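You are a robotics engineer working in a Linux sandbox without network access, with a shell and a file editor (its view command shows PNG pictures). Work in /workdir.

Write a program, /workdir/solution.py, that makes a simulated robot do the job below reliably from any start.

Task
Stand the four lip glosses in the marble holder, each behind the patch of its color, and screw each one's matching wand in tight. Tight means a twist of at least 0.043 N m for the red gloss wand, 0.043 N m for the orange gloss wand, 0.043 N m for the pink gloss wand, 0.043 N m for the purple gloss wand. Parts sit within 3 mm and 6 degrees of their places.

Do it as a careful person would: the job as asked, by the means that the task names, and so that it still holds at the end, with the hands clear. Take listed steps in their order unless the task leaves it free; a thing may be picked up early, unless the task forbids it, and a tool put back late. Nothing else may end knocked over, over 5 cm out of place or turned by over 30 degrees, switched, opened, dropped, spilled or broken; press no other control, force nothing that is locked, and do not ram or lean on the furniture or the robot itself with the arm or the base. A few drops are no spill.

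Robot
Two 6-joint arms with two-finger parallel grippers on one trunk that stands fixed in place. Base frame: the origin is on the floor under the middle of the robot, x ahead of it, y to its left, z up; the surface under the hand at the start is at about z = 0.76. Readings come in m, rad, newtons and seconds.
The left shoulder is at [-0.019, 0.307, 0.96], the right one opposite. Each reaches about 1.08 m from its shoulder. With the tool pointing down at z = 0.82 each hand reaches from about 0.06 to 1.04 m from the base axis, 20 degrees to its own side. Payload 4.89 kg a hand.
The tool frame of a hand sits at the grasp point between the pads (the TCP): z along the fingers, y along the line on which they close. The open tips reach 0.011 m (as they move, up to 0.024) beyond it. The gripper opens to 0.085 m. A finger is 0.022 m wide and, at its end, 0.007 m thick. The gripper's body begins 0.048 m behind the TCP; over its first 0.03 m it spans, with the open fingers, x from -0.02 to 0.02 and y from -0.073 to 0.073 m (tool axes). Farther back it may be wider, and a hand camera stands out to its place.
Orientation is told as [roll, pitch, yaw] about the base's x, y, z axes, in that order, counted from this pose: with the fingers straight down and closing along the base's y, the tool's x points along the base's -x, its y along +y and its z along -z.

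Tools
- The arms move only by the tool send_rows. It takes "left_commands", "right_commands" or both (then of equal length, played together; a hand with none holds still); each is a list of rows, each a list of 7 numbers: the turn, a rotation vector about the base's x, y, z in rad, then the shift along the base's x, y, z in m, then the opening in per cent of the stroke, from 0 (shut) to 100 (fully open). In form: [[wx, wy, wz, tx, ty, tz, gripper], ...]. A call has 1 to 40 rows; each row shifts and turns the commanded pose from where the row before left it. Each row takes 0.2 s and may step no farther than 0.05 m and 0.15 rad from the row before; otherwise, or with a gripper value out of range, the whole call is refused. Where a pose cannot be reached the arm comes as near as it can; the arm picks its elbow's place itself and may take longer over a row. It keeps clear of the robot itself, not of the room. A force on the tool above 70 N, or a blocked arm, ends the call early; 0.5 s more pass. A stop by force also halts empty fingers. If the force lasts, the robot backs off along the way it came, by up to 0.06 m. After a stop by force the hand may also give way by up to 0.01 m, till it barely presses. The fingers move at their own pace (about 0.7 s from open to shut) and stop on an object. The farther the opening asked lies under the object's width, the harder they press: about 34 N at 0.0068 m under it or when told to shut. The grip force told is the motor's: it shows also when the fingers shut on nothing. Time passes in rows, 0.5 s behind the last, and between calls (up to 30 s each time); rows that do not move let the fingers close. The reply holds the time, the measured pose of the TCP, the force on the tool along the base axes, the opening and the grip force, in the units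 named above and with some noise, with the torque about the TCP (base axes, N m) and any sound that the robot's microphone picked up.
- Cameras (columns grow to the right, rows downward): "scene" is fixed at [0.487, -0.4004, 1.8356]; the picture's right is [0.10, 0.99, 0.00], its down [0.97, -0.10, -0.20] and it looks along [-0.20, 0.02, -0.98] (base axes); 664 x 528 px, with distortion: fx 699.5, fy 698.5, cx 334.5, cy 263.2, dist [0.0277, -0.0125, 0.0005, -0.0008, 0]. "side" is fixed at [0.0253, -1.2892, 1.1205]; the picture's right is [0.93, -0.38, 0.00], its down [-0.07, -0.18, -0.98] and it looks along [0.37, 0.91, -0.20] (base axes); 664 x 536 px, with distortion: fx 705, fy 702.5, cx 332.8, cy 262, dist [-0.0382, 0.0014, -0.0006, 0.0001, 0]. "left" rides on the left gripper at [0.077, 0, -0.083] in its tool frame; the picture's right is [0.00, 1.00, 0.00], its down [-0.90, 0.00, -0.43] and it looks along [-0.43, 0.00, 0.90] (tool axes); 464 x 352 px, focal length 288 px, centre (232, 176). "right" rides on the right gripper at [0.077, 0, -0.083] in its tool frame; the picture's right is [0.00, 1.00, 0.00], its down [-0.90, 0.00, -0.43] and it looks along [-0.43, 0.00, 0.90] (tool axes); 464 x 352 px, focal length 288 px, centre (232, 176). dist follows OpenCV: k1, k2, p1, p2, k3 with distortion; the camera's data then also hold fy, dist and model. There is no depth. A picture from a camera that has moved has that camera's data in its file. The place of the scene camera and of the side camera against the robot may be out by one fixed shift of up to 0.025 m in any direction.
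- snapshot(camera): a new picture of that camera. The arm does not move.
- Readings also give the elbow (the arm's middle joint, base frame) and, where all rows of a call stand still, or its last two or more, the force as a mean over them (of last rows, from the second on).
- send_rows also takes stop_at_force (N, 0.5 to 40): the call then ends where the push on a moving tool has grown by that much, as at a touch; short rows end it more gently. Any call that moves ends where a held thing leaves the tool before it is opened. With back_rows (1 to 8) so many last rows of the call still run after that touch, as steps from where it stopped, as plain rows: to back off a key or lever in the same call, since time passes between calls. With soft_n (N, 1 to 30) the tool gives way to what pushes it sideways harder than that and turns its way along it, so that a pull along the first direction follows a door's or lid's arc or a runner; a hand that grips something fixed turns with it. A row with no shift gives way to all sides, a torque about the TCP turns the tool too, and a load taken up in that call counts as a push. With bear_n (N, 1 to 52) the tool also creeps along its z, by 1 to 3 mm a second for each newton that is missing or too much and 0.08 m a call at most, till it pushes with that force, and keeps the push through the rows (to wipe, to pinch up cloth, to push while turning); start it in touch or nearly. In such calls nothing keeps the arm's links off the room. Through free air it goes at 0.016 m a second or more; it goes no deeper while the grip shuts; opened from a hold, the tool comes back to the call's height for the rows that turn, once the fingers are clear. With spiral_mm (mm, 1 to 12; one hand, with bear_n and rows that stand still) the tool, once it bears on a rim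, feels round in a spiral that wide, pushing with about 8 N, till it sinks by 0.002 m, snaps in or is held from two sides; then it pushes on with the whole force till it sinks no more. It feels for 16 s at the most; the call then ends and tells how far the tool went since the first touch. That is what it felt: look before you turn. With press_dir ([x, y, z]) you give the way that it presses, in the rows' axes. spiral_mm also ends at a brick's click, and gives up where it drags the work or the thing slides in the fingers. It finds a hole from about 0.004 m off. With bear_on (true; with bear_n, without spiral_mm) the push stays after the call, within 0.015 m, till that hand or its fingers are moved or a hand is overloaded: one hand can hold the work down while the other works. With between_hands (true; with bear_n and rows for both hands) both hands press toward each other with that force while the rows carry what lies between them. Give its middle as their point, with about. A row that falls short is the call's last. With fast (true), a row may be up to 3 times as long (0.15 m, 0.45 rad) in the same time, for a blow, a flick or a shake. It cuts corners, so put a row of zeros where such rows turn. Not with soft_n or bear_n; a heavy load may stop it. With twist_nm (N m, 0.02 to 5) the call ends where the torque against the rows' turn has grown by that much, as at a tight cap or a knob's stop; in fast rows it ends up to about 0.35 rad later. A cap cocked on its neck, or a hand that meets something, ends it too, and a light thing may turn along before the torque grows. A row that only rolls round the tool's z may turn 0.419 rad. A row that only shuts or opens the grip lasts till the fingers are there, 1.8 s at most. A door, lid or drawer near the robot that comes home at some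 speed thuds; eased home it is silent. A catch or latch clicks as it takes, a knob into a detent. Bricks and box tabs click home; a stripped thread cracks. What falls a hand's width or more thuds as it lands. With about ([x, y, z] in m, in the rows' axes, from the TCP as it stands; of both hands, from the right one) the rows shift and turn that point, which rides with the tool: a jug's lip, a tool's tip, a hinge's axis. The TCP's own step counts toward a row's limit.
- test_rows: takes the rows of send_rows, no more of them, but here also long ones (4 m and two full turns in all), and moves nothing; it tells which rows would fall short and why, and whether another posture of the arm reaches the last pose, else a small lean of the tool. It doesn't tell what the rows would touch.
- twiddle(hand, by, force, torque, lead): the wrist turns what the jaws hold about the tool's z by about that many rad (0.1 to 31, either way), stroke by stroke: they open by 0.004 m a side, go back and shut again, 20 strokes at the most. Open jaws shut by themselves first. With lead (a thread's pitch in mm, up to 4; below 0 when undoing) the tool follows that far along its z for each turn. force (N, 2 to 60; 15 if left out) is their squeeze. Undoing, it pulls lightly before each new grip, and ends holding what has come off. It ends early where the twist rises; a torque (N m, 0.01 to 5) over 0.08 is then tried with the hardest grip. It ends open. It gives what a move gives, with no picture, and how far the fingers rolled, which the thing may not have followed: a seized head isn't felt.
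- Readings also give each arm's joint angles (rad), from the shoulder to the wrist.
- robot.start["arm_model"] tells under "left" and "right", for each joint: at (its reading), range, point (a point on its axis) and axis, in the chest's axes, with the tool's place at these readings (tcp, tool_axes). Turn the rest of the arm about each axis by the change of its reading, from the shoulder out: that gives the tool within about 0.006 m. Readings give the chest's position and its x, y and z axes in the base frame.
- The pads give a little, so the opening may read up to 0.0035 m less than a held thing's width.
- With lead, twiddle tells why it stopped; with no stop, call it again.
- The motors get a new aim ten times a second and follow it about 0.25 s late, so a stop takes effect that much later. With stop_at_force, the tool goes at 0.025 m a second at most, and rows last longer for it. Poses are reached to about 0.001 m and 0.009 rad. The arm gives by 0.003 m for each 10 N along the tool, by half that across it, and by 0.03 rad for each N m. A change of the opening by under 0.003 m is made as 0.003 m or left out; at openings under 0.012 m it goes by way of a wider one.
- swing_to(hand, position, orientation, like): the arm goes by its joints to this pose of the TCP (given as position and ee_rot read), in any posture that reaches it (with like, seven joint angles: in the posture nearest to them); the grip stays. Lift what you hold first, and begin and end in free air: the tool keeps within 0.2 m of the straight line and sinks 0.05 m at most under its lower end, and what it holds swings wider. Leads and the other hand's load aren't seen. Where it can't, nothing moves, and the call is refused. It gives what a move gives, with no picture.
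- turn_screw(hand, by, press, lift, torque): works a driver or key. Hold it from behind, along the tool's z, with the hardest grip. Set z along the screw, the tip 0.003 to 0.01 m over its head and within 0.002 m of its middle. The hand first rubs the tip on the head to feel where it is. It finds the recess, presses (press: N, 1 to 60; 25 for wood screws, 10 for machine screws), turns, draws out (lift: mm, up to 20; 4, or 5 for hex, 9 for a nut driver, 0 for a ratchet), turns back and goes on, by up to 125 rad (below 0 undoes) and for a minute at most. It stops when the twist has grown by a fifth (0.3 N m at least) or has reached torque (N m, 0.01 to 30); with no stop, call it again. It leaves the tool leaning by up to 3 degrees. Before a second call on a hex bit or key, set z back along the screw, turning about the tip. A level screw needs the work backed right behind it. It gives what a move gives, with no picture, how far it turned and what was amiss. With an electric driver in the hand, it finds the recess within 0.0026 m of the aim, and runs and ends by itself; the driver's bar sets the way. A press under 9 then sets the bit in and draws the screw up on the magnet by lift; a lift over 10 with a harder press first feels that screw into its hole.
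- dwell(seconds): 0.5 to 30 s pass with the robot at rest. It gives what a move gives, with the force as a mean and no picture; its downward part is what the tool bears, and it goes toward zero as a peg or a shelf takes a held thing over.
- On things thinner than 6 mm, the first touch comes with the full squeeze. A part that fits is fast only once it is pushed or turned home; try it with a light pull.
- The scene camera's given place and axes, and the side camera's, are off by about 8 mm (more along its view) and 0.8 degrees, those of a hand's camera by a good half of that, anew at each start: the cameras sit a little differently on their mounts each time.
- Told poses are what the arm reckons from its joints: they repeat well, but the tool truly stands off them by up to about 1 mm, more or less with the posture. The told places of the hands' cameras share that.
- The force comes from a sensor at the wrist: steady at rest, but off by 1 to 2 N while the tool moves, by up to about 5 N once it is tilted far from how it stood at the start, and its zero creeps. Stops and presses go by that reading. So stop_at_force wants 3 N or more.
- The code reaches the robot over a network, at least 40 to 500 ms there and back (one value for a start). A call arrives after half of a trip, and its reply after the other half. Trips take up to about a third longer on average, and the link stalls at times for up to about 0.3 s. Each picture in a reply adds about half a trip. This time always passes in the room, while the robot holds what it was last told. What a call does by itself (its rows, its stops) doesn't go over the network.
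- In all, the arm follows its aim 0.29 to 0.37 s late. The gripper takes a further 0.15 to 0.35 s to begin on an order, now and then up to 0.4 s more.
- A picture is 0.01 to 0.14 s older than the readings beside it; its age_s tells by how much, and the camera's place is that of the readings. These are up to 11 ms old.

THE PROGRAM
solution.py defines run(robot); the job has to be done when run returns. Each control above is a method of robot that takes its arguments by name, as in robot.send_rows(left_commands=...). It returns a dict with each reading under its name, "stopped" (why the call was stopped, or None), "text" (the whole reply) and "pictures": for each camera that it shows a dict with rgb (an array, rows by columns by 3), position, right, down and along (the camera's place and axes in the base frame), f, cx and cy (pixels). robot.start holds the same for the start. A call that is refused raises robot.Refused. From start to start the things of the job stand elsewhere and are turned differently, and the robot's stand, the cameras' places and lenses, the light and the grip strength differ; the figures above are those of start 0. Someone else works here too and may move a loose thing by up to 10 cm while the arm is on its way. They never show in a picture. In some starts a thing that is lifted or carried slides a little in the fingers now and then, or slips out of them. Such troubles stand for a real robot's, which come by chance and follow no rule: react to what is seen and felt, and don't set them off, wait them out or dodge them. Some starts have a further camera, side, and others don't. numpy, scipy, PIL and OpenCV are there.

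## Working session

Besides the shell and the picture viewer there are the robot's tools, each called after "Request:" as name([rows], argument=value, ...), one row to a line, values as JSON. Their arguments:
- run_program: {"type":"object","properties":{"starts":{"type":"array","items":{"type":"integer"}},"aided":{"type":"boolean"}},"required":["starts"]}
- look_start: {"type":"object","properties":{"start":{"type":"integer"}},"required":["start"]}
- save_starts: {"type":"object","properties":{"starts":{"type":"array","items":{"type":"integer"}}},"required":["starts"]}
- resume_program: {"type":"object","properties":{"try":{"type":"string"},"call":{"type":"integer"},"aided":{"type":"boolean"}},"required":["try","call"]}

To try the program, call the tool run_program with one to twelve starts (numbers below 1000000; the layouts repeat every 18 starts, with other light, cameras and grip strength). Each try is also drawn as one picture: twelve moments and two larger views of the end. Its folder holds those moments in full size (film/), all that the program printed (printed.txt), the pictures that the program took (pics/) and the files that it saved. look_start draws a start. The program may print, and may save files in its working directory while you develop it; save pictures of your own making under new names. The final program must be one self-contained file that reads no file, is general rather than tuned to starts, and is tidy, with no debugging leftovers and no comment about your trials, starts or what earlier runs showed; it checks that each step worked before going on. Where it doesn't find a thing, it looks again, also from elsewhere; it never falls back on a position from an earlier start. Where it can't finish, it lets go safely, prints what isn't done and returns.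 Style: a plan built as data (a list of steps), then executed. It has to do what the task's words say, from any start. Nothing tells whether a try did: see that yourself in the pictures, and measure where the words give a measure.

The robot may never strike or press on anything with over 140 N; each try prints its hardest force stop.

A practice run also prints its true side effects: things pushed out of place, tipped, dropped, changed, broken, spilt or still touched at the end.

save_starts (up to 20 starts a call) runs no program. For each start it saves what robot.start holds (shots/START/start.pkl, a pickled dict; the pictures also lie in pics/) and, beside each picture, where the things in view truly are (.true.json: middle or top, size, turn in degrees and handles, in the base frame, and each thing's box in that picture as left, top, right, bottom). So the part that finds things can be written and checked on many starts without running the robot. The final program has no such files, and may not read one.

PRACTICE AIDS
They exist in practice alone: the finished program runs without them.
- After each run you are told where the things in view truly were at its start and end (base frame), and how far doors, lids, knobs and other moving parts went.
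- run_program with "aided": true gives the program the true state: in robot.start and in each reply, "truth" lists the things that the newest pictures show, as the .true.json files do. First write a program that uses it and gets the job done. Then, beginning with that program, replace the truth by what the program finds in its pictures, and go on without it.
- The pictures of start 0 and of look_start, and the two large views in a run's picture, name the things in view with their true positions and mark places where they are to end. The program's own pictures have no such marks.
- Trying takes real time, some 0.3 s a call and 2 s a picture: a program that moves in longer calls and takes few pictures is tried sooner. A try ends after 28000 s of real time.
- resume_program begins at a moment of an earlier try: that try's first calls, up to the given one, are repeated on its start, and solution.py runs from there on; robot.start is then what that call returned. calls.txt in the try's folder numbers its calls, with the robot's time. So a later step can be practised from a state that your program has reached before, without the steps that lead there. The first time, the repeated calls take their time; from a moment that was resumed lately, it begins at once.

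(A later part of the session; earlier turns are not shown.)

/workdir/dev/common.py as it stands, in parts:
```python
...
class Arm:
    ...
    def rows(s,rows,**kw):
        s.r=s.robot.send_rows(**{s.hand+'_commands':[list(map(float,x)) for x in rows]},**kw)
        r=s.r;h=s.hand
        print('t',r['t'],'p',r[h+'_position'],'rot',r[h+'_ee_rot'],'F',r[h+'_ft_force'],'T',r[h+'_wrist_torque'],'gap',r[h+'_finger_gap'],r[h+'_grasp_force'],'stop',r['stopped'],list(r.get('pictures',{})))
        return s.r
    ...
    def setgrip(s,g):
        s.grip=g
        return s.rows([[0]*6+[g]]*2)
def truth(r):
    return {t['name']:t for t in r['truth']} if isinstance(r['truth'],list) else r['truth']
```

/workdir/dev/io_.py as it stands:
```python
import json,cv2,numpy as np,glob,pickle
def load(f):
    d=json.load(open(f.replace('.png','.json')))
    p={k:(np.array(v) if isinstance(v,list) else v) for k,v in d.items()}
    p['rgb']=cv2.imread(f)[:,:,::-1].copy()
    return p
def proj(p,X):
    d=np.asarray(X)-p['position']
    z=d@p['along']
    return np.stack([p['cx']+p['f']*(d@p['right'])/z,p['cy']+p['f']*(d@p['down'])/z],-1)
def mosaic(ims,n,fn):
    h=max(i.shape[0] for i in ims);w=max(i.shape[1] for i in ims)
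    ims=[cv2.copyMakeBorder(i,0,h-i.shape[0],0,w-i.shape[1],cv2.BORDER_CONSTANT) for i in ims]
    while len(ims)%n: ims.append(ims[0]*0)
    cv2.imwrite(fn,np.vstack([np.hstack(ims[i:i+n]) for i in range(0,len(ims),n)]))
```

View /workdir/dev/z.png

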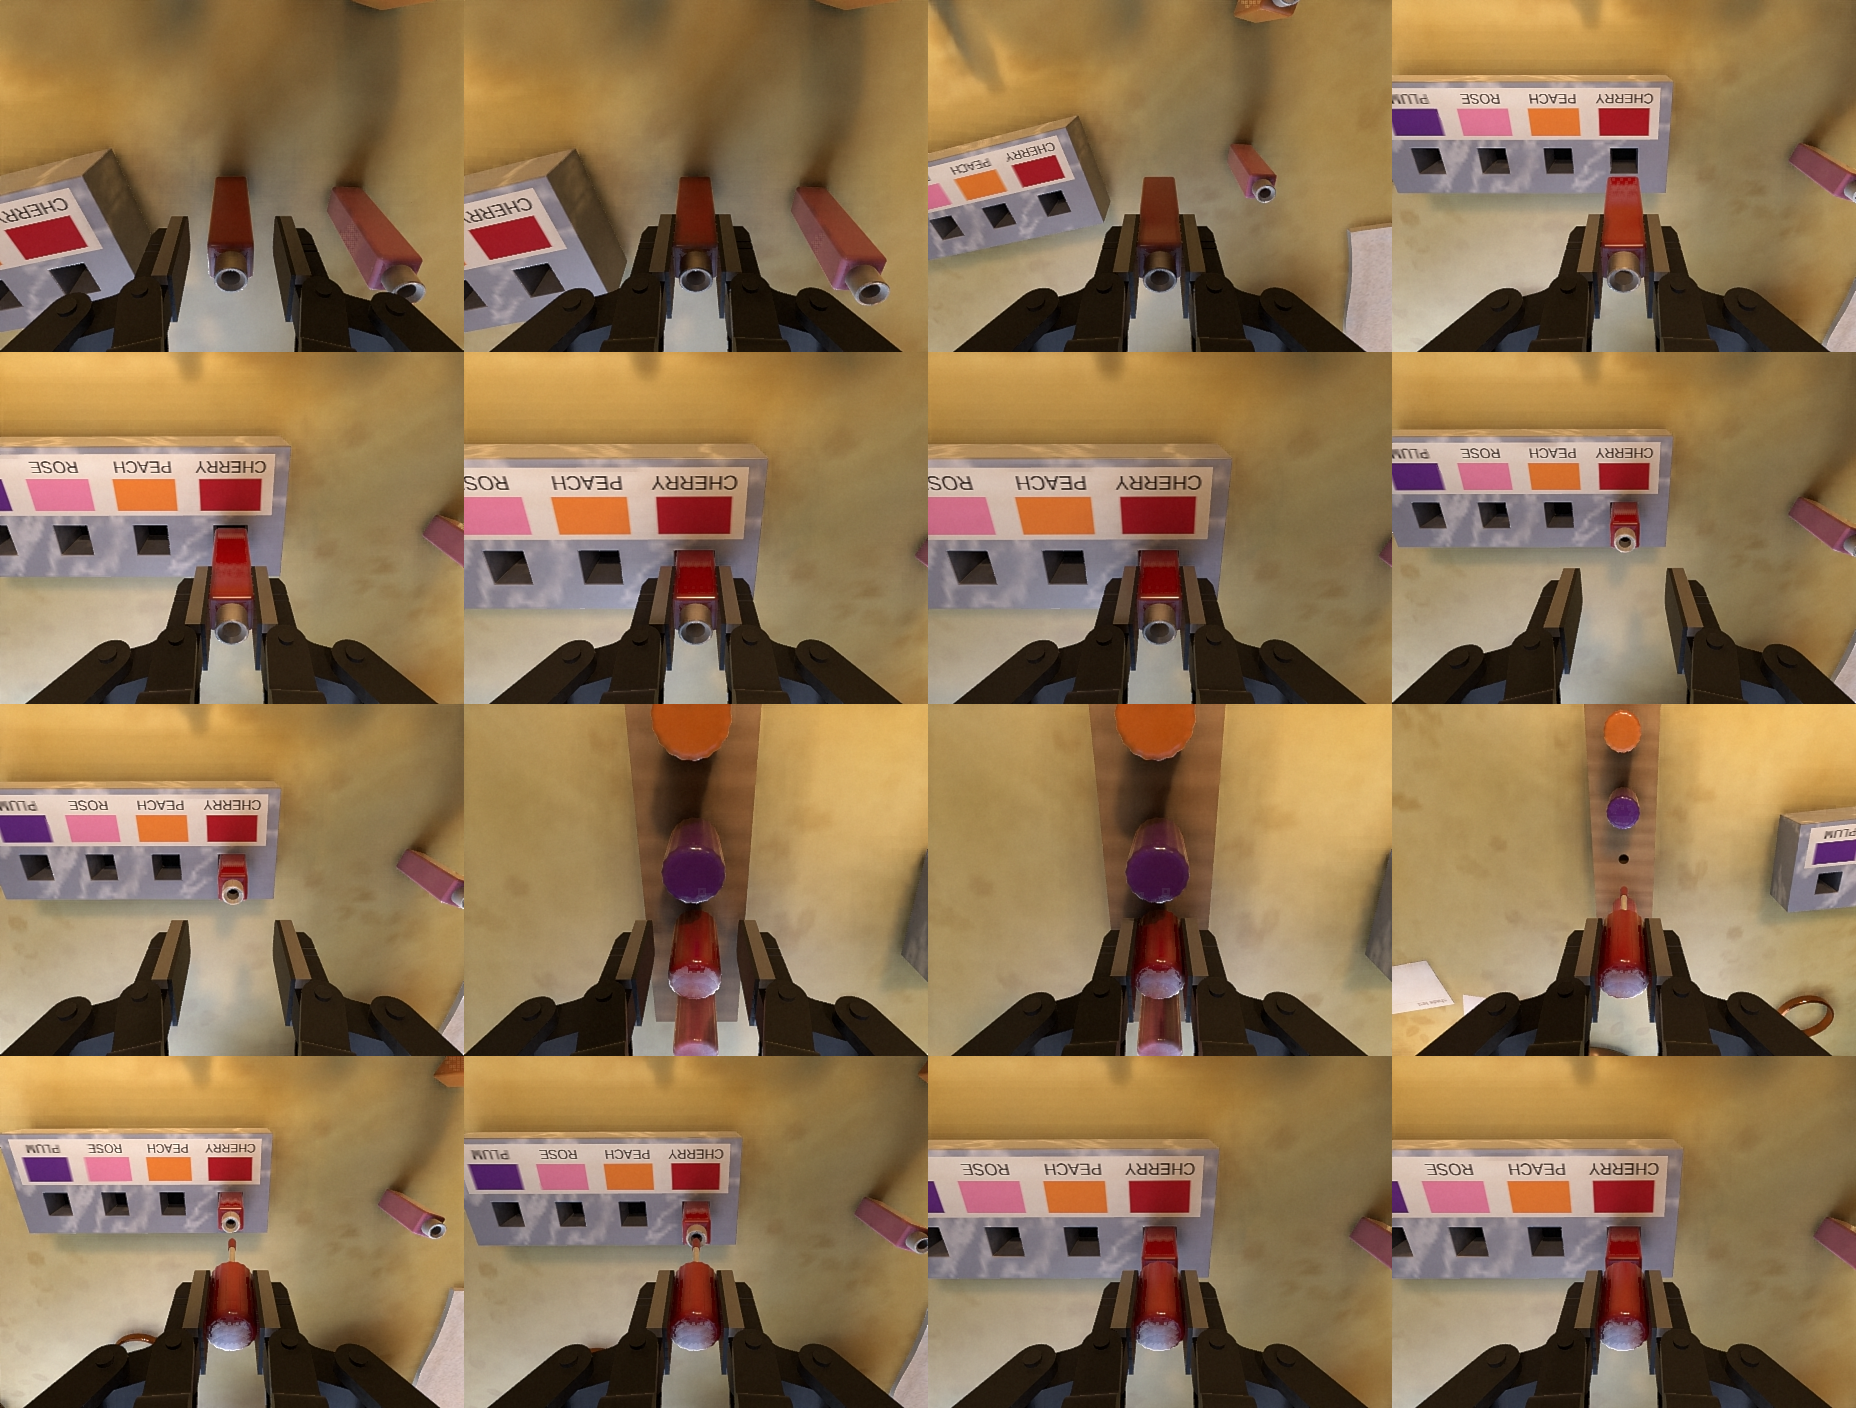

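View /workdir/dev/z2.png

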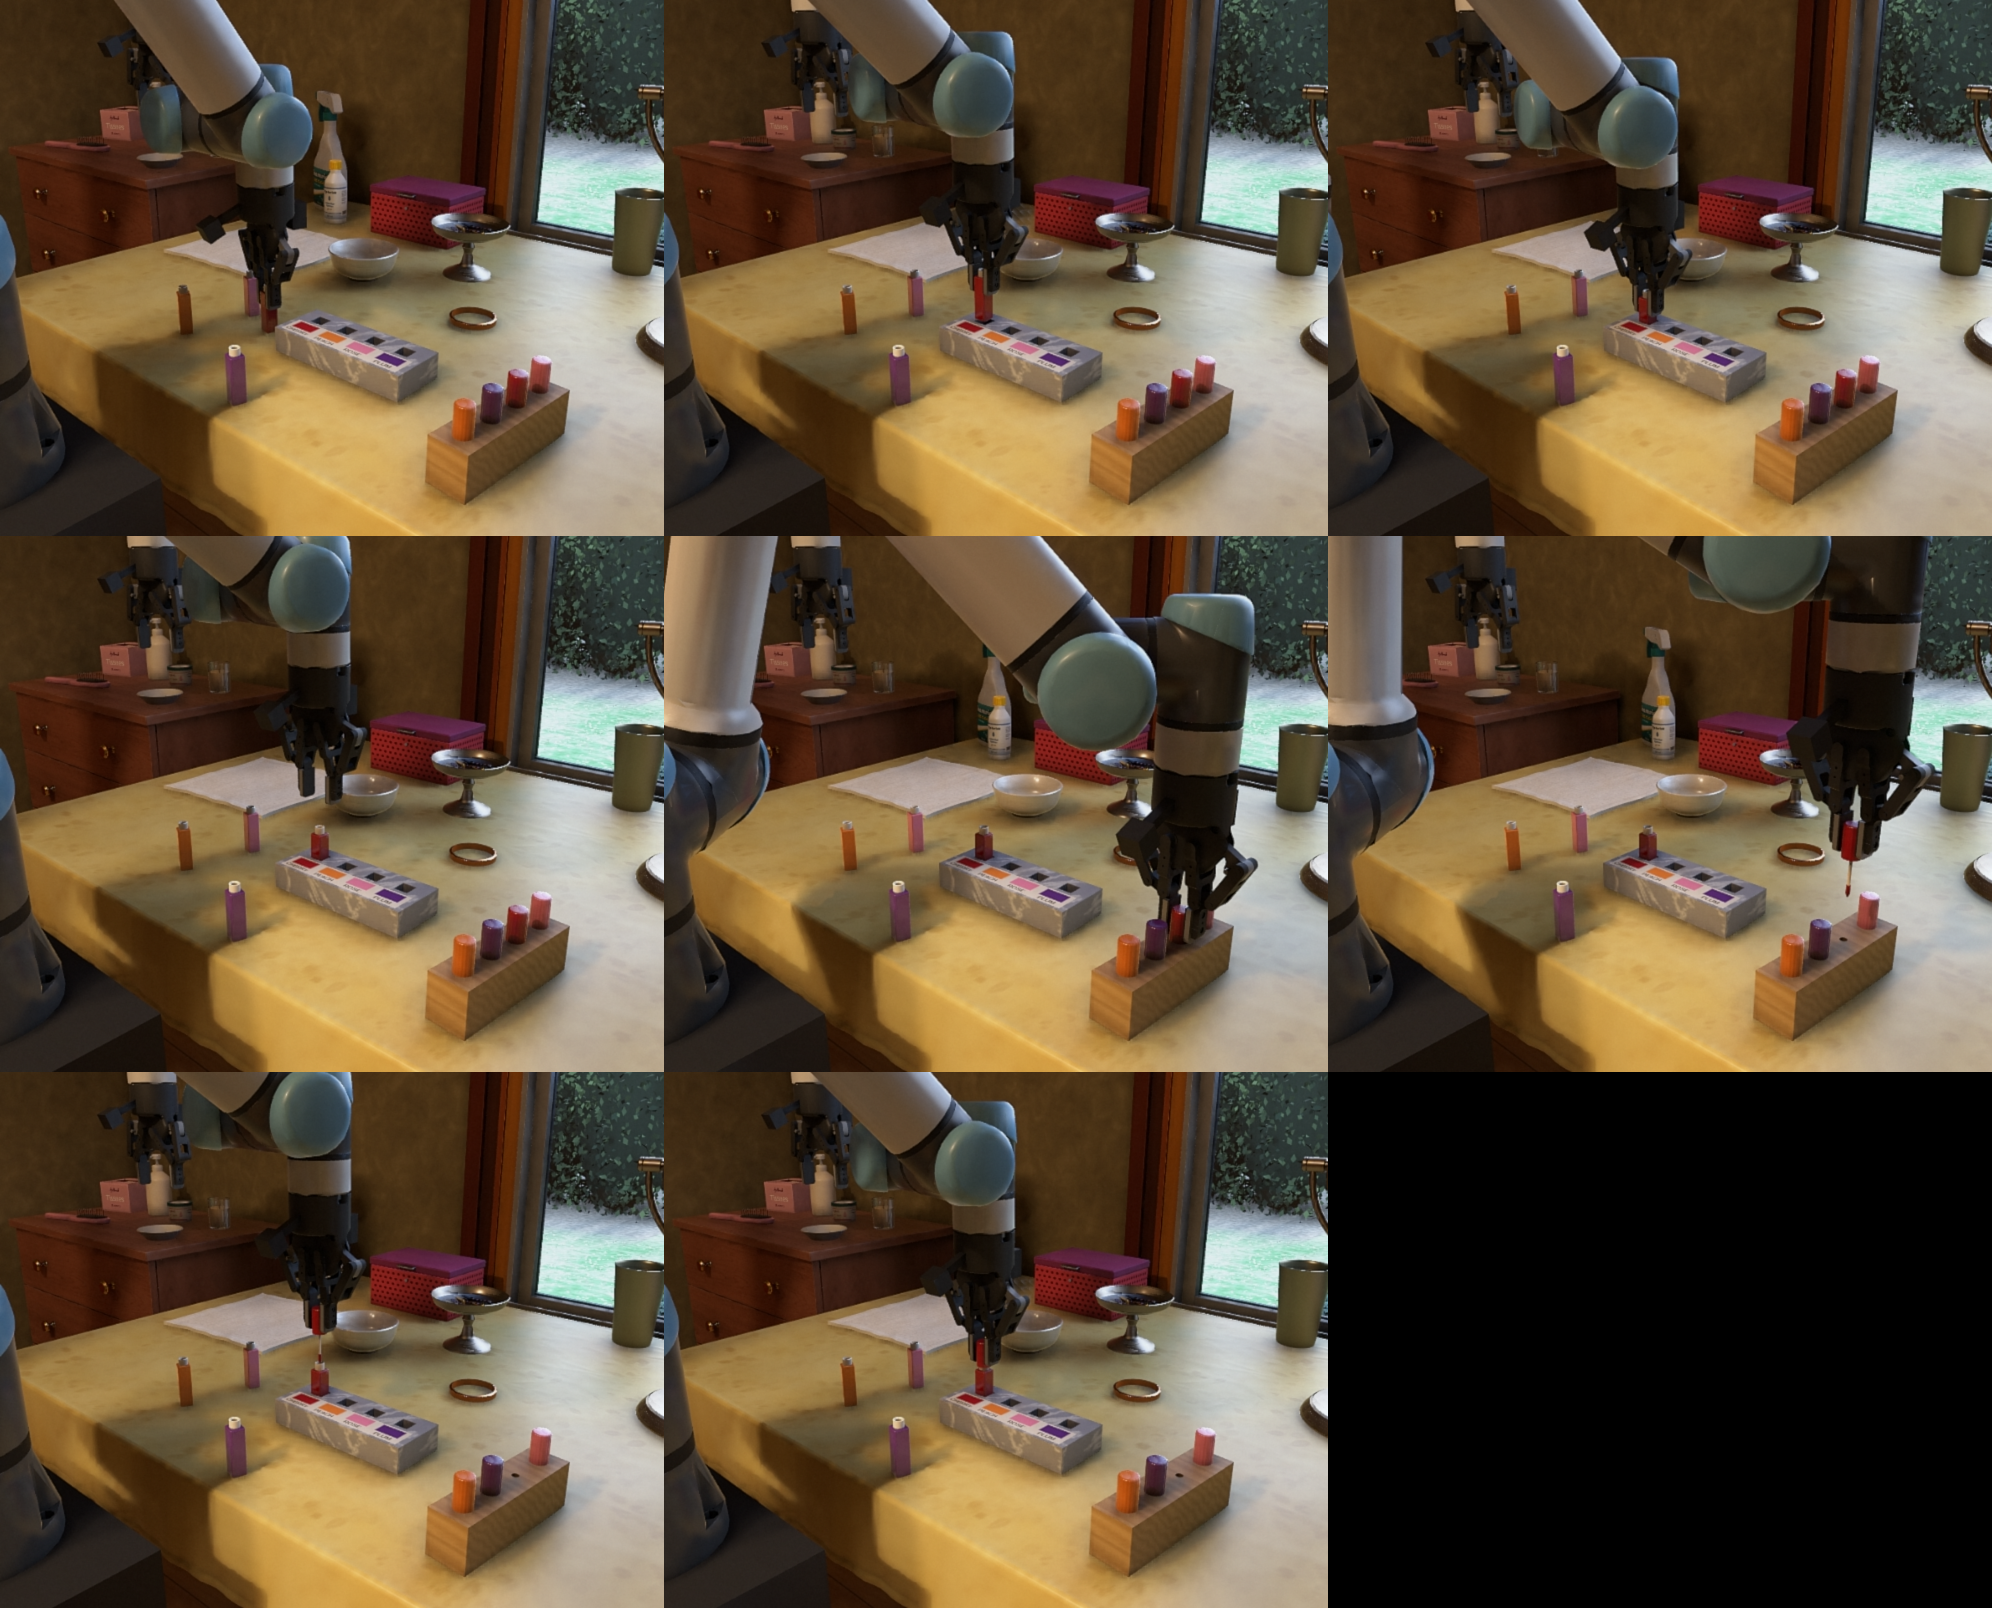

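```bash
cd /workdir && cat dev/common.py > solution.py; cat >> solution.py <<'EOF'
def run(robot):
    a=Arm(robot,'right'); a.r=robot.dwell(seconds=0.5); a.grip=12
    def tr():
        T=truth(robot.snapshot(camera='right')); print('   ',[(T[k]['centre'],T[k]['yaw'],T[k]['tilt'],T[k]['foot_top_z']) for k in ['red gloss wand','red lip gloss'] if k in T])
    def extra(r): print('   ',[l for l in r['text'].split('\n') if not l.startswith(('left','chest','right_','t:'))])
    for s in range(3):
        a.setgrip(34); a.rows([[0,0,0.4,0,0,0,34]]*(6 if s==0 else 12)); a.setgrip(12); tr()
        for i in range(6):
            r=a.rows([[0,0,-0.2,0,0,0,12]]*4+[[0]*6+[12]]*3,bear_n=2,twist_nm=0.06); extra(r)
            if i%2==1 or r['stopped']: tr()
            if r['stopped']: return
EOF
```

```text
(no output)
```

Request:
resume_program(try="runs/004_start7", call=42, aided=true)

```text
start 7: the program ran to its end; ended at 115 s after 37 calls; force stops 0; side effects: wand cherry is still touched; picture: runs/005_start7/film.png
truly, at the start (base frame, m): red lip gloss middle [0.491, -0.335, 0.794], turned -104.0 degrees; orange lip gloss middle [0.409, -0.253, 0.794], turned 152.0 degrees; pink lip gloss middle [0.513, -0.273, 0.794], turned 73.0 degrees; purple lip gloss middle [0.332, -0.451, 0.794], turned -107.0 degrees; red gloss wand middle [0.458, -0.728, 0.808], turned -96.0 degrees; orange gloss wand middle [0.374, -0.72, 0.808], turned -96.0 degrees; pink gloss wand middle [0.499, -0.732, 0.808], turned -96.0 degrees; purple gloss wand middle [0.416, -0.724, 0.808], turned -96.0 degrees; marble holder middle [0.49, -0.49, 0.778], turned -90.0 degrees; face cloth middle [0.742, -0.052, 0.763], its own corners [[0.599, 0.075, 0.764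], [0.613, -0.184, 0.763], [0.876, -0.173, 0.763], [0.861, 0.086, 0.765]], 100% lying open; wand block middle [0.437, -0.726, 0.786], turned -96.0 degrees; brush washing bowl middle [0.75, -0.29, 0.786], turned -90.0 degrees
truly, at the end (base frame, m): red lip gloss middle [0.504, -0.421, 0.805], turned -87.0 degrees; orange lip gloss middle [0.409, -0.253, 0.794], turned 152.0 degrees; pink lip gloss middle [0.513, -0.273, 0.794], turned 73.0 degrees; purple lip gloss middle [0.332, -0.451, 0.794], turned -107.0 degrees; red gloss wand middle [0.504, -0.421, 0.826], turned -86.0 degrees; orange gloss wand middle [0.374, -0.72, 0.808], turned -96.0 degrees; pink gloss wand middle [0.499, -0.732, 0.808], turned -96.0 degrees; purple gloss wand middle [0.416, -0.724, 0.808], turned -96.0 degrees; marble holder middle [0.49, -0.49, 0.778], turned -90.0 degrees; bangle middle [0.71, -0.53, 0.765], turned -90.0 degrees; brush washing bowl middle [0.75, -0.29, 0.786], turned -90.0 degrees; wand block middle [0.437, -0.726, 0.786], turned -96.0 degrees; face cloth middle [0.742, -0.052, 0.763], its own corners [[0.599, 0.075, 0.764], [0.613, -0.184, 0.763], [0.876, -0.173, 0.763], [0.861, 0.086, 0.765]], 100% lying open; silver hair clip arm middle [0.859, -0.415, 0.84], turned to -0.0 degrees (shut 0.0, open 24.0); gold hair clip arm middle [0.88, -0.415, 0.84], turned to -0.0 degrees (shut 0.0, open 24.0); hair clip middle [0.88, -0.415, 0.838], turned -88.0 degrees
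truly, parts that move: silver hair clip arm turns from 0 (shut) to 24 (open) degrees: -0 at the start, -0 to -0 on the way, -0 at the end; gold hair clip arm turns from 0 (shut) to 24 (open) degrees: -0 at the start, -0 to -0 on the way, -0 at the end; mirror head turns from 0 (shut) to 180 (open) degrees: 0 at the start, 0 to 0 on the way, 0 at the end
0.06, 0.02] gap 0.0192 25.7 stop None []
    ["right joints allow a turn about the tool's z of: [2.443, -3.491]"]
    [([0.504, -0.421, 0.828], 172.0, 0, [0.79, 0.866]), ([0.504, -0.421, 0.805], -94.0, 0, [0.77, 0.839])]
t 93.8 p [0.5041, -0.4211, 0.8601] rot [-0.002, -0.004, -1.606] F [-0.4, 0.2, 2.6] T [0.0, -0.08, 0.01] gap 0.0192 25.7 stop None []
    ["right joints allow a turn about the tool's z of: [1.745, -4.363]"]
t 96.2 p [0.5039, -0.4208, 0.8599] rot [0.002, -0.005, -2.4] F [0.1, -0.1, -0.3] T [0.05, 0.01, 0.0] gap 0.0192 24.9 stop None []
    ["right joints allow a turn about the tool's z of: [0.873, -5.061]"]
    [([0.504, -0.421, 0.828], 80.0, 0, [0.789, 0.866]), ([0.504, -0.421, 0.805], -94.0, 0, [0.77, 0.839])]
t 98.5 p [0.5039, -0.4209, 0.8599] rot [0.002, -0.005, -2.398] F [0.1, -0.3, -0.3] T [0.04, 0.02, 0.0] gap 0.0283 0.0 stop None []
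t 102.0 p [0.5039, -0.4206, 0.8595] rot [0.0, -0.003, 2.4] F [0.1, -0.9, -0.3] T [0.13, 0.01, 0.0] gap 0.0283 0.0 stop None []
t 103.9 p [0.5039, -0.4205, 0.8594] rot [0.0, -0.003, 2.398] F [-0.1, -0.6, 0.1] T [0.08, -0.02, 0.01] gap 0.0192 24.7 stop None []
    [([0.504, -0.421, 0.828], 81.0, 0, [0.789, 0.866]), ([0.504, -0.421, 0.805], -94.0, 0, [0.77, 0.839])]
t 106.7 p [0.504, -0.4207, 0.859] rot [-0.002, -0.004, 1.594] F [-0.7, 1.0, 2.9] T [-0.09, -0.09, 0.01] gap 0.0192 24.5 stop None []
    ["right joints allow a turn about the tool's z of: [4.887, -1.047]"]
t 109.6 p [0.5042, -0.4208, 0.8588] rot [-0.002, -0.003, 0.792] F [-0.5, -0.2, 0.2] T [-0.03, -0.18, 0.01] gap 0.0192 24.8 stop None []
    ["right joints allow a turn about the tool's z of: [4.014, -1.92]"]
    [([0.504, -0.421, 0.827], -11.0, 0, [0.789, 0.865]), ([0.504, -0.421, 0.805], -94.0, 0, [0.77, 0.839])]
t 112.5 p [0.5043, -0.421, 0.8584] rot [-0.004, -0.004, -0.002] F [-0.6, -0.1, 2.7] T [-0.02, -0.11, 0.01] gap 0.0192 24.6 stop None []
    ["right joints allow a turn about the tool's z of: [3.316, -2.618]"]
t 114.3 p [0.5046, -0.4214, 0.8582] rot [0.0, -0.007, -0.609] F [1.8, -0.5, -0.4] T [0.02, -0.02, -0.02] gap 0.0192 25.1 stop stopped in row 5 (right hand): the torque grew by the amount asked; the commanded pose is now the measured one []
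    ["right joints allow a turn about the tool's z of: [2.618, -3.316]", 'stopped in row 5 (right hand): the torque grew by the amount asked; the commanded pose is now the measured one']
    [([0.504, -0.421, 0.826], -86.0, 0, [0.788, 0.864]), ([0.504, -0.421, 0.805], -87.0, 0, [0.77, 0.839])]
```

```bash
cd /workdir; grep -v "joints allow" runs/005_start7/printed.txt | cut -c1-200; tail -8 runs/005_start7/calls.txt
```

```text
t 51.2 p [0.5042, -0.4214, 0.8642] rot [0.0, 0.002, 0.0] F [-0.6, 0.0, -0.1] T [-0.01, -0.1, 0.01] gap 0.0283 0.1 stop None []
t 53.5 p [0.5041, -0.4212, 0.8642] rot [0.005, -0.004, 2.398] F [-0.2, 0.4, 0.5] T [-0.06, -0.05, 0.01] gap 0.0283 0.0 stop None []
t 55.5 p [0.5041, -0.4211, 0.8643] rot [0.004, -0.004, 2.396] F [-0.5, 0.3, 0.6] T [-0.04, -0.1, 0.01] gap 0.0196 25.0 stop None []
    [([0.503, -0.421, 0.831], -90.0, 0, [0.793, 0.869]), ([0.503, -0.421, 0.805], -90.0, 0, [0.77, 0.839])]
t 58.4 p [0.5039, -0.4215, 0.864] rot [0.004, 0.0, 1.601] F [-0.1, -0.4, -0.3] T [0.02, -0.05, 0.0] gap 0.0196 25.9 stop None []
t 60.8 p [0.5039, -0.4216, 0.8637] rot [0.002, 0.0, 0.798] F [-0.5, -0.1, 0.2] T [-0.01, -0.11, 0.0] gap 0.0196 25.8 stop None []
    [([0.504, -0.421, 0.831], 179.0, 0, [0.793, 0.869]), ([0.504, -0.421, 0.805], -94.0, 0, [0.77, 0.839])]
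t 64.1 p [0.5036, -0.4213, 0.8633] rot [0.002, 0.0, 0.0] F [-1.0, 0.0, 2.3] T [0.0, -0.09, 0.02] gap 0.0196 25.2 stop None []
t 66.5 p [0.5039, -0.4212, 0.8631] rot [0.0, 0.004, -0.805] F [-2.5, 0.6, 0.4] T [0.13, 0.01, 0.02] gap 0.0196 25.7 stop None []
    [([0.504, -0.421, 0.83], 87.0, 0, [0.792, 0.868]), ([0.504, -0.421, 0.805], -94.0, 0, [0.77, 0.839])]
t 69.9 p [0.5038, -0.4208, 0.8627] rot [0.0, 0.0, -1.602] F [-0.5, -0.5, -0.4] T [0.05, -0.08, 0.01] gap 0.0196 25.2 stop None []
t 72.2 p [0.504, -0.4211, 0.8623] rot [-0.002, 0.002, -2.403] F [0.0, 1.4, 0.0] T [0.15, -0.21, 0.02] gap 0.0196 25.5 stop None []
    [([0.503, -0.422, 0.829], -5.0, 0, [0.791, 0.868]), ([0.503, -0.422, 0.805], -91.0, 0, [0.77, 0.839])]
t 74.6 p [0.5038, -0.4214, 0.8623] rot [-0.002, -0.001, -2.403] F [-0.4, 0.1, -0.2] T [-0.02, -0.06, 0.01] gap 0.0283 0.0 stop None []
t 78.0 p [0.5038, -0.4212, 0.8619] rot [0.002, -0.005, 2.398] F [-0.4, -0.7, -0.1] T [0.09, -0.07, 0.01] gap 0.0283 0.1 stop None []
t 79.8 p [0.5038, -0.4212, 0.8619] rot [0.002, -0.005, 2.396] F [-0.4, -0.3, -0.1] T [0.04, -0.07, 0.01] gap 0.0192 25.2 stop None []
    [([0.504, -0.421, 0.829], -5.0, 0, [0.791, 0.868]), ([0.503, -0.421, 0.805], -91.0, 0, [0.77, 0.839])]
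t 83.2 p [0.5038, -0.4217, 0.8616] rot [0.0, -0.003, 1.6] F [-0.7, -0.2, 2.1] T [0.0, -0.09, 0.01] gap 0.0192 25.4 stop None []
t 85.6 p [0.5039, -0.4215, 0.8613] rot [-0.002, -0.005, 0.801] F [-1.0, -0.3, 2.5] T [0.11, -0.08, 0.02] gap 0.0192 25.3 stop None []
    [([0.504, -0.421, 0.829], -96.0, 0, [0.791, 0.867]), ([0.504, -0.421, 0.805], -95.0, 0, [0.77, 0.839])]
t 88.5 p [0.504, -0.4212, 0.8611] rot [-0.002, -0.004, -0.009] F [-1.2, 0.3, 2.3] T [-0.03, -0.11, 0.01] gap 0.0192 26.1 stop None []
t 90.9 p [0.5038, -0.4212, 0.8608] rot [0.0, -0.004, -0.805] F [-0.6, 0.0, 2.0] T [0.01, -0.06, 0.02] gap 0.0192 25.7 stop None []
    [([0.504, -0.421, 0.828], 172.0, 0, [0.79, 0.866]), ([0.504, -0.421, 0.805], -94.0, 0, [0.77, 0.839])]
t 93.8 p [0.5041, -0.4211, 0.8601] rot [-0.002, -0.004, -1.606] F [-0.4, 0.2, 2.6] T [0.0, -0.08, 0.01] gap 0.0192 25.7 stop None []
t 96.2 p [0.5039, -0.4208, 0.8599] rot [0.002, -0.005, -2.4] F [0.1, -0.1, -0.3] T [0.05, 0.01, 0.0] gap 0.0192 24.9 stop None []
    [([0.504, -0.421, 0.828], 80.0, 0, [0.789, 0.866]), ([0.504, -0.421, 0.805], -94.0, 0, [0.77, 0.839])]
t 98.5 p [0.5039, -0.4209, 0.8599] rot [0.002, -0.005, -2.398] F [0.1, -0.3, -0.3] T [0.04, 0.02, 0.0] gap 0.0283 0.0 stop None []
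t 102.0 p [0.5039, -0.4206, 0.8595] rot [0.0, -0.003, 2.4] F [0.1, -0.9, -0.3] T [0.13, 0.01, 0.0] gap 0.0283 0.0 stop None []
t 103.9 p [0.5039, -0.4205, 0.8594] rot [0.0, -0.003, 2.398] F [-0.1, -0.6, 0.1] T [0.08, -0.02, 0.01] gap 0.0192 24.7 stop None []
    [([0.504, -0.421, 0.828], 81.0, 0, [0.789, 0.866]), ([0.504, -0.421, 0.805], -94.0, 0, [0.77, 0.839])]
t 106.7 p [0.504, -0.4207, 0.859] rot [-0.002, -0.004, 1.594] F [-0.7, 1.0, 2.9] T [-0.09, -0.09, 0.01] gap 0.0192 24.5 stop None []
t 109.6 p [0.5042, -0.4208, 0.8588] rot [-0.002, -0.003, 0.792] F [-0.5, -0.2, 0.2] T [-0.03, -0.18, 0.01] gap 0.0192 24.8 stop None []
    [([0.504, -0.421, 0.827], -11.0, 0, [0.789, 0.865]), ([0.504, -0.421, 0.805], -94.0, 0, [0.77, 0.839])]
t 112.5 p [0.5043, -0.421, 0.8584] rot [-0.004, -0.004, -0.002] F [-0.6, -0.1, 2.7] T [-0.02, -0.11, 0.01] gap 0.0192 24.6 stop None []
t 114.3 p [0.5046, -0.4214, 0.8582] rot [0.0, -0.007, -0.609] F [1.8, -0.5, -0.4] T [0.02, -0.02, -0.02] gap 0.0192 25.1 stop stopped in row 5 (right hand): the torque grew by the amount asked; the co
    [([0.504, -0.421, 0.826], -86.0, 0, [0.788, 0.864]), ([0.504, -0.421, 0.805], -87.0, 0, [0.77, 0.839])]
72 103.9 s send_rows
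73 104.2 s snapshot
74 106.7 s send_rows
75 109.6 s send_rows
76 109.9 s snapshot
77 112.5 s send_rows
78 114.3 s send_rows
79 114.6 s snapshot
```

```bash
cd /workdir && cat dev/common.py > solution.py; cat >> solution.py <<'EOF'
def run(robot):
    a=Arm(robot,'right'); a.r=robot.dwell(seconds=0.5); a.grip=12
    def tr():
        T=truth(robot.snapshot(camera='right')); print('   ',[(T[k]['centre'],T[k]['yaw'],T[k]['tilt'],T[k]['foot_top_z']) for k in ['red gloss wand','red lip gloss','marble holder'] if k in T])
    def extra(r): 
        e=[l for l in r['text'].split('\n') if not l.startswith(('left','chest','right','t:'))]
        if e: print('   ',e)
    r=a.rows([[0,0,-0.1,0,0,-0.00004,12]]*3+[[0]*6+[12]]*4); extra(r)
    for i in range(36):
        r=a.rows([[0,0,-0.03,0,0,0,12]]+[[0]*6+[12]]*6); extra(r)
        if i%3==2: tr()
EOF
```

```text
(no output)
```

Request:
resume_program(try="runs/005_start7", call=77, aided=true)

```text
start 7: the program ran to its end; ended at 209 s after 50 calls; force stops 0; side effects: wand cherry is still touched; picture: runs/006_start7/film.png
truly, at the start (base frame, m): red lip gloss middle [0.491, -0.335, 0.794], turned -104.0 degrees; orange lip gloss middle [0.409, -0.253, 0.794], turned 152.0 degrees; pink lip gloss middle [0.513, -0.273, 0.794], turned 73.0 degrees; purple lip gloss middle [0.332, -0.451, 0.794], turned -107.0 degrees; red gloss wand middle [0.458, -0.728, 0.808], turned -96.0 degrees; orange gloss wand middle [0.374, -0.72, 0.808], turned -96.0 degrees; pink gloss wand middle [0.499, -0.732, 0.808], turned -96.0 degrees; purple gloss wand middle [0.416, -0.724, 0.808], turned -96.0 degrees; marble holder middle [0.49, -0.49, 0.778], turned -90.0 degrees; face cloth middle [0.742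, -0.052, 0.763], its own corners [[0.599, 0.075, 0.764], [0.613, -0.184, 0.763], [0.876, -0.173, 0.763], [0.861, 0.086, 0.765]], 100% lying open; wand block middle [0.437, -0.726, 0.786], turned -96.0 degrees; brush washing bowl middle [0.75, -0.29, 0.786], turned -90.0 degrees
truly, at the end (base frame, m): red lip gloss middle [0.504, -0.421, 0.805], turned -95.0 degrees; orange lip gloss middle [0.409, -0.253, 0.794], turned 152.0 degrees; pink lip gloss middle [0.513, -0.273, 0.794], turned 73.0 degrees; purple lip gloss middle [0.332, -0.451, 0.794], turned -107.0 degrees; red gloss wand middle [0.504, -0.421, 0.826], turned -95.0 degrees; orange gloss wand middle [0.374, -0.72, 0.808], turned -96.0 degrees; pink gloss wand middle [0.499, -0.732, 0.808], turned -96.0 degrees; purple gloss wand middle [0.416, -0.724, 0.808], turned -96.0 degrees; marble holder middle [0.49, -0.49, 0.778], turned -90.0 degrees; bangle middle [0.71, -0.53, 0.765], turned -90.0 degrees; brush washing bowl middle [0.75, -0.29, 0.786], turned -90.0 degrees; wand block middle [0.437, -0.726, 0.786], turned -96.0 degrees; face cloth middle [0.742, -0.052, 0.763], its own corners [[0.599, 0.075, 0.764], [0.613, -0.184, 0.763], [0.876, -0.173, 0.763], [0.861, 0.086, 0.765]], 100% lying open; silver hair clip arm middle [0.859, -0.415, 0.84], turned to -0.0 degrees (shut 0.0, open 24.0); gold hair clip arm middle [0.88, -0.415, 0.84], turned to -0.0 degrees (shut 0.0, open 24.0); hair clip middle [0.88, -0.415, 0.838], turned -88.0 degrees
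truly, parts that move: silver hair clip arm turns from 0 (shut) to 24 (open) degrees: -0 at the start, -0 to -0 on the way, -0 at the end; gold hair clip arm turns from 0 (shut) to 24 (open) degrees: -0 at the start, -0 to -0 on the way, -0 at the end
2, -0.4215, 0.8581] rot [0.0, -0.003, -1.016] F [-0.3, -0.3, -0.6] T [0.03, -0.04, 0.19] gap 0.0192 25.5 stop None []
    [([0.504, -0.421, 0.826], -94.0, 0, [0.788, 0.864]), ([0.504, -0.421, 0.805], -95.0, 0, [0.77, 0.839]), ([0.49, -0.49, 0.778], -90.0, 0, [0.76, 0.796])]
t 180.4 p [0.5042, -0.4215, 0.8581] rot [0.0, -0.004, -1.047] F [-0.9, -0.6, -0.9] T [0.07, -0.11, 0.18] gap 0.0192 24.5 stop None []
t 182.8 p [0.5042, -0.4215, 0.8581] rot [0.0, -0.003, -1.077] F [-1.3, -0.6, -0.5] T [0.05, -0.18, 0.18] gap 0.0192 24.5 stop None []
t 185.2 p [0.5042, -0.4215, 0.8581] rot [0.0, -0.003, -1.107] F [-0.5, 0.0, -0.1] T [-0.03, -0.06, 0.18] gap 0.0192 24.0 stop None []
    [([0.504, -0.421, 0.826], -94.0, 0, [0.788, 0.864]), ([0.504, -0.421, 0.805], -95.0, 0, [0.77, 0.839]), ([0.49, -0.49, 0.778], -90.0, 0, [0.76, 0.796])]
t 188.1 p [0.5041, -0.4215, 0.8581] rot [0.0, -0.004, -1.136] F [-0.3, -0.2, -0.5] T [0.0, -0.06, 0.18] gap 0.0192 23.6 stop None []
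t 190.6 p [0.5041, -0.4215, 0.8581] rot [0.0, -0.004, -1.168] F [-1.2, -0.8, -0.5] T [0.08, -0.16, 0.18] gap 0.0192 23.9 stop None []
t 192.9 p [0.5041, -0.4214, 0.8581] rot [0.0, -0.003, -1.199] F [-0.4, -0.6, -0.4] T [0.06, -0.06, 0.18] gap 0.0192 24.3 stop None []
    [([0.504, -0.421, 0.826], -94.0, 0, [0.788, 0.864]), ([0.504, -0.421, 0.805], -95.0, 0, [0.77, 0.839]), ([0.49, -0.49, 0.778], -90.0, 0, [0.76, 0.796])]
t 195.8 p [0.5041, -0.4214, 0.8581] rot [0.0, -0.003, -1.229] F [-0.4, -0.5, -0.7] T [0.05, -0.05, 0.19] gap 0.0192 23.6 stop None []
t 198.2 p [0.5041, -0.4214, 0.8581] rot [0.0, -0.003, -1.26] F [-0.8, 0.4, 0.5] T [-0.05, -0.11, 0.22] gap 0.0192 23.4 stop None []
t 200.6 p [0.5041, -0.4214, 0.8581] rot [0.0, -0.004, -1.287] F [-0.7, -0.2, 0.0] T [0.02, -0.08, 0.25] gap 0.0192 23.6 stop None []
    [([0.504, -0.421, 0.826], -95.0, 0, [0.788, 0.864]), ([0.504, -0.421, 0.805], -95.0, 0, [0.77, 0.839]), ([0.49, -0.49, 0.778], -90.0, 0, [0.76, 0.796])]
t 203.5 p [0.504, -0.4213, 0.8581] rot [0.0, -0.003, -1.312] F [-1.4, -0.9, -0.4] T [0.1, -0.2, 0.27] gap 0.0192 23.5 stop None []
t 205.9 p [0.504, -0.4213, 0.8581] rot [0.0, -0.003, -1.344] F [-0.7, -0.2, -0.5] T [0.02, -0.11, 0.3] gap 0.0192 23.9 stop None []
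t 208.3 p [0.504, -0.4213, 0.8581] rot [0.0, -0.003, -1.372] F [-0.8, -0.2, 0.2] T [0.02, -0.11, 0.27] gap 0.0192 24.3 stop None []
    [([0.504, -0.421, 0.826], -95.0, 0, [0.788, 0.864]), ([0.504, -0.421, 0.805], -95.0, 0, [0.77, 0.839]), ([0.49, -0.49, 0.778], -90.0, 0, [0.76, 0.796])]
```

```bash
cd /workdir && cut -c1-220 runs/006_start7/printed.txt
```

```text
t 116.2 p [0.5043, -0.4212, 0.8583] rot [-0.002, -0.005, -0.309] F [-0.4, -0.2, 2.8] T [0.01, -0.05, 0.04] gap 0.0192 24.3 stop None []
t 118.6 p [0.5043, -0.4212, 0.8583] rot [-0.004, -0.006, -0.332] F [-0.6, -0.4, -0.3] T [0.05, -0.11, 0.04] gap 0.0192 24.6 stop None []
t 121.0 p [0.5043, -0.4212, 0.8583] rot [-0.004, -0.004, -0.356] F [0.0, -0.4, -0.1] T [0.04, -0.02, 0.05] gap 0.0192 24.5 stop None []
t 123.4 p [0.5043, -0.4212, 0.8583] rot [-0.004, -0.004, -0.391] F [-0.5, 0.1, 0.1] T [-0.03, -0.07, 0.06] gap 0.0192 24.6 stop None []
    [([0.504, -0.421, 0.826], -79.0, 0, [0.788, 0.864]), ([0.504, -0.421, 0.805], -95.0, 0, [0.77, 0.839]), ([0.49, -0.49, 0.778], -90.0, 0, [0.76, 0.796])]
t 126.3 p [0.5043, -0.4213, 0.8583] rot [0.0, -0.006, -0.419] F [-0.1, 0.3, -0.2] T [-0.05, -0.02, 0.06] gap 0.0192 24.9 stop None []
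t 128.8 p [0.5043, -0.4213, 0.8583] rot [-0.002, -0.004, -0.447] F [-0.2, 0.3, 0.0] T [-0.05, -0.06, 0.07] gap 0.0192 24.5 stop None []
t 131.2 p [0.5043, -0.4213, 0.8583] rot [-0.002, -0.004, -0.482] F [-0.4, -0.5, -0.4] T [0.05, -0.05, 0.08] gap 0.0192 24.4 stop None []
    [([0.504, -0.421, 0.826], -84.0, 0, [0.788, 0.864]), ([0.504, -0.421, 0.805], -95.0, 0, [0.77, 0.839]), ([0.49, -0.49, 0.778], -90.0, 0, [0.76, 0.796])]
t 134.1 p [0.5043, -0.4213, 0.8582] rot [-0.002, -0.003, -0.506] F [-0.8, -0.9, -0.6] T [0.1, -0.12, 0.07] gap 0.0192 24.8 stop None []
t 136.4 p [0.5043, -0.4213, 0.8582] rot [-0.002, -0.003, -0.539] F [0.1, -0.1, -0.6] T [-0.01, 0.01, 0.08] gap 0.0192 25.1 stop None []
t 138.8 p [0.5043, -0.4213, 0.8582] rot [-0.002, -0.003, -0.567] F [0.2, -0.3, -0.2] T [0.02, 0.02, 0.08] gap 0.0192 24.7 stop None []
    [([0.504, -0.421, 0.826], -89.0, 0, [0.788, 0.864]), ([0.504, -0.421, 0.805], -95.0, 0, [0.77, 0.839]), ([0.49, -0.49, 0.778], -90.0, 0, [0.76, 0.796])]
t 141.7 p [0.5043, -0.4213, 0.8582] rot [-0.002, -0.003, -0.601] F [-0.2, -0.4, -0.5] T [0.02, -0.04, 0.08] gap 0.0192 24.7 stop None []
t 144.1 p [0.5043, -0.4213, 0.8582] rot [-0.002, -0.004, -0.63] F [-0.8, -0.4, 0.3] T [0.03, -0.13, 0.08] gap 0.0192 24.7 stop None []
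t 146.6 p [0.5043, -0.4213, 0.8582] rot [-0.002, -0.004, -0.658] F [-1.2, -0.4, -0.4] T [0.03, -0.19, 0.14] gap 0.0192 25.0 stop None []
    [([0.504, -0.421, 0.826], -94.0, 0, [0.788, 0.864]), ([0.504, -0.421, 0.805], -95.0, 0, [0.77, 0.839]), ([0.49, -0.49, 0.778], -90.0, 0, [0.76, 0.796])]
t 149.4 p [0.5044, -0.4214, 0.8582] rot [-0.002, -0.003, -0.685] F [-0.3, -1.1, -0.1] T [0.05, -0.13, 0.26] gap 0.0192 24.9 stop None []
t 151.9 p [0.5043, -0.4214, 0.8582] rot [-0.002, -0.003, -0.712] F [-0.8, -0.8, -0.2] T [0.1, -0.07, 0.33] gap 0.0192 25.0 stop None []
t 154.3 p [0.5044, -0.4214, 0.8582] rot [-0.002, -0.003, -0.738] F [-0.5, -0.5, -0.4] T [-0.01, -0.09, 0.33] gap 0.0192 25.5 stop None []
    [([0.504, -0.421, 0.826], -95.0, 0, [0.788, 0.864]), ([0.504, -0.421, 0.805], -95.0, 0, [0.77, 0.839]), ([0.49, -0.49, 0.778], -90.0, 0, [0.76, 0.796])]
t 157.2 p [0.5043, -0.4215, 0.8582] rot [-0.002, -0.004, -0.777] F [-0.8, 0.0, -0.4] T [-0.04, -0.11, 0.24] gap 0.0196 25.9 stop None []
t 159.6 p [0.5043, -0.4215, 0.8582] rot [-0.002, -0.003, -0.805] F [-0.3, 0.1, -0.5] T [-0.04, -0.03, 0.23] gap 0.0196 25.6 stop None []
t 162.0 p [0.5043, -0.4215, 0.8582] rot [0.0, -0.003, -0.834] F [-0.7, -0.4, -0.6] T [0.01, -0.1, 0.23] gap 0.0196 25.8 stop None []
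    [([0.504, -0.421, 0.826], -95.0, 0, [0.788, 0.864]), ([0.504, -0.421, 0.805], -95.0, 0, [0.77, 0.839]), ([0.49, -0.49, 0.778], -90.0, 0, [0.76, 0.796])]
t 164.9 p [0.5043, -0.4215, 0.8582] rot [0.0, -0.003, -0.862] F [-0.3, -0.8, -0.6] T [0.06, -0.04, 0.21] gap 0.0196 25.7 stop None []
t 167.3 p [0.5043, -0.4215, 0.8582] rot [0.0, -0.004, -0.895] F [-0.7, -0.8, 0.0] T [0.1, -0.11, 0.2] gap 0.0196 25.5 stop None []
t 169.7 p [0.5042, -0.4215, 0.8581] rot [0.0, -0.004, -0.925] F [-0.6, 0.0, 0.0] T [-0.01, -0.08, 0.17] gap 0.0196 25.8 stop None []
    [([0.504, -0.421, 0.826], -94.0, 0, [0.788, 0.864]), ([0.504, -0.421, 0.805], -95.0, 0, [0.77, 0.839]), ([0.49, -0.49, 0.778], -90.0, 0, [0.76, 0.796])]
t 172.6 p [0.5042, -0.4215, 0.8581] rot [0.0, -0.003, -0.956] F [-0.7, -0.6, -0.6] T [0.06, -0.09, 0.16] gap 0.0196 25.4 stop None []
t 175.1 p [0.5042, -0.4215, 0.8581] rot [0.0, -0.003, -0.984] F [-1.0, -0.3, 0.0] T [0.01, -0.15, 0.19] gap 0.0192 24.8 stop None []
t 177.5 p [0.5042, -0.4215, 0.8581] rot [0.0, -0.003, -1.016] F [-0.3, -0.3, -0.6] T [0.03, -0.04, 0.19] gap 0.0192 25.5 stop None []
    [([0.504, -0.421, 0.826], -94.0, 0, [0.788, 0.864]), ([0.504, -0.421, 0.805], -95.0, 0, [0.77, 0.839]), ([0.49, -0.49, 0.778], -90.0, 0, [0.76, 0.796])]
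t 180.4 p [0.5042, -0.4215, 0.8581] rot [0.0, -0.004, -1.047] F [-0.9, -0.6, -0.9] T [0.07, -0.11, 0.18] gap 0.0192 24.5 stop None []
t 182.8 p [0.5042, -0.4215, 0.8581] rot [0.0, -0.003, -1.077] F [-1.3, -0.6, -0.5] T [0.05, -0.18, 0.18] gap 0.0192 24.5 stop None []
t 185.2 p [0.5042, -0.4215, 0.8581] rot [0.0, -0.003, -1.107] F [-0.5, 0.0, -0.1] T [-0.03, -0.06, 0.18] gap 0.0192 24.0 stop None []
    [([0.504, -0.421, 0.826], -94.0, 0, [0.788, 0.864]), ([0.504, -0.421, 0.805], -95.0, 0, [0.77, 0.839]), ([0.49, -0.49, 0.778], -90.0, 0, [0.76, 0.796])]
t 188.1 p [0.5041, -0.4215, 0.8581] rot [0.0, -0.004, -1.136] F [-0.3, -0.2, -0.5] T [0.0, -0.06, 0.18] gap 0.0192 23.6 stop None []
t 190.6 p [0.5041, -0.4215, 0.8581] rot [0.0, -0.004, -1.168] F [-1.2, -0.8, -0.5] T [0.08, -0.16, 0.18] gap 0.0192 23.9 stop None []
t 192.9 p [0.5041, -0.4214, 0.8581] rot [0.0, -0.003, -1.199] F [-0.4, -0.6, -0.4] T [0.06, -0.06, 0.18] gap 0.0192 24.3 stop None []
    [([0.504, -0.421, 0.826], -94.0, 0, [0.788, 0.864]), ([0.504, -0.421, 0.805], -95.0, 0, [0.77, 0.839]), ([0.49, -0.49, 0.778], -90.0, 0, [0.76, 0.796])]
t 195.8 p [0.5041, -0.4214, 0.8581] rot [0.0, -0.003, -1.229] F [-0.4, -0.5, -0.7] T [0.05, -0.05, 0.19] gap 0.0192 23.6 stop None []
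t 198.2 p [0.5041, -0.4214, 0.8581] rot [0.0, -0.003, -1.26] F [-0.8, 0.4, 0.5] T [-0.05, -0.11, 0.22] gap 0.0192 23.4 stop None []
t 200.6 p [0.5041, -0.4214, 0.8581] rot [0.0, -0.004, -1.287] F [-0.7, -0.2, 0.0] T [0.02, -0.08, 0.25] gap 0.0192 23.6 stop None []
    [([0.504, -0.421, 0.826], -95.0, 0, [0.788, 0.864]), ([0.504, -0.421, 0.805], -95.0, 0, [0.77, 0.839]), ([0.49, -0.49, 0.778], -90.0, 0, [0.76, 0.796])]
t 203.5 p [0.504, -0.4213, 0.8581] rot [0.0, -0.003, -1.312] F [-1.4, -0.9, -0.4] T [0.1, -0.2, 0.27] gap 0.0192 23.5 stop None []
t 205.9 p [0.504, -0.4213, 0.8581] rot [0.0, -0.003, -1.344] F [-0.7, -0.2, -0.5] T [0.02, -0.11, 0.3] gap 0.0192 23.9 stop None []
t 208.3 p [0.504, -0.4213, 0.8581] rot [0.0, -0.003, -1.372] F [-0.8, -0.2, 0.2] T [0.02, -0.11, 0.27] gap 0.0192 24.3 stop None []
    [([0.504, -0.421, 0.826], -95.0, 0, [0.788, 0.864]), ([0.504, -0.421, 0.805], -95.0, 0, [0.77, 0.839]), ([0.49, -0.49, 0.778], -90.0, 0, [0.76, 0.796])]
```

```bash
cd /workdir && python3 -c "
import sys; sys.path.insert(0,'dev')
from io_ import *
ims=[]
def crop(f,u,v,w=60,h=75):
    im=cv2.imread(f)[v-h:v+h,u-w:u+w]; ims.append(cv2.resize(im,None,fx=4,fy=4,interpolation=cv2.INTER_CUBIC))
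crop('runs/003_start7/pics/018_right.png',232,180)
crop('runs/003_start7/pics/023_right.png',232,180)
crop('runs/003_start7/pics/027_right.png',232,180)
crop('runs/003_start7/pics/032_right.png',232,180)
crop('runs/004_start7/pics/013_right.png',232,235)
crop('runs/004_start7/pics/015_right.png',232,235)
crop('runs/004_start7/pics/038_right.png',232,230)
crop('runs/004_start7/pics/044_right.png',232,230)
mosaic(ims,4,'dev/z.png')
"
```

```text
(no output)
```

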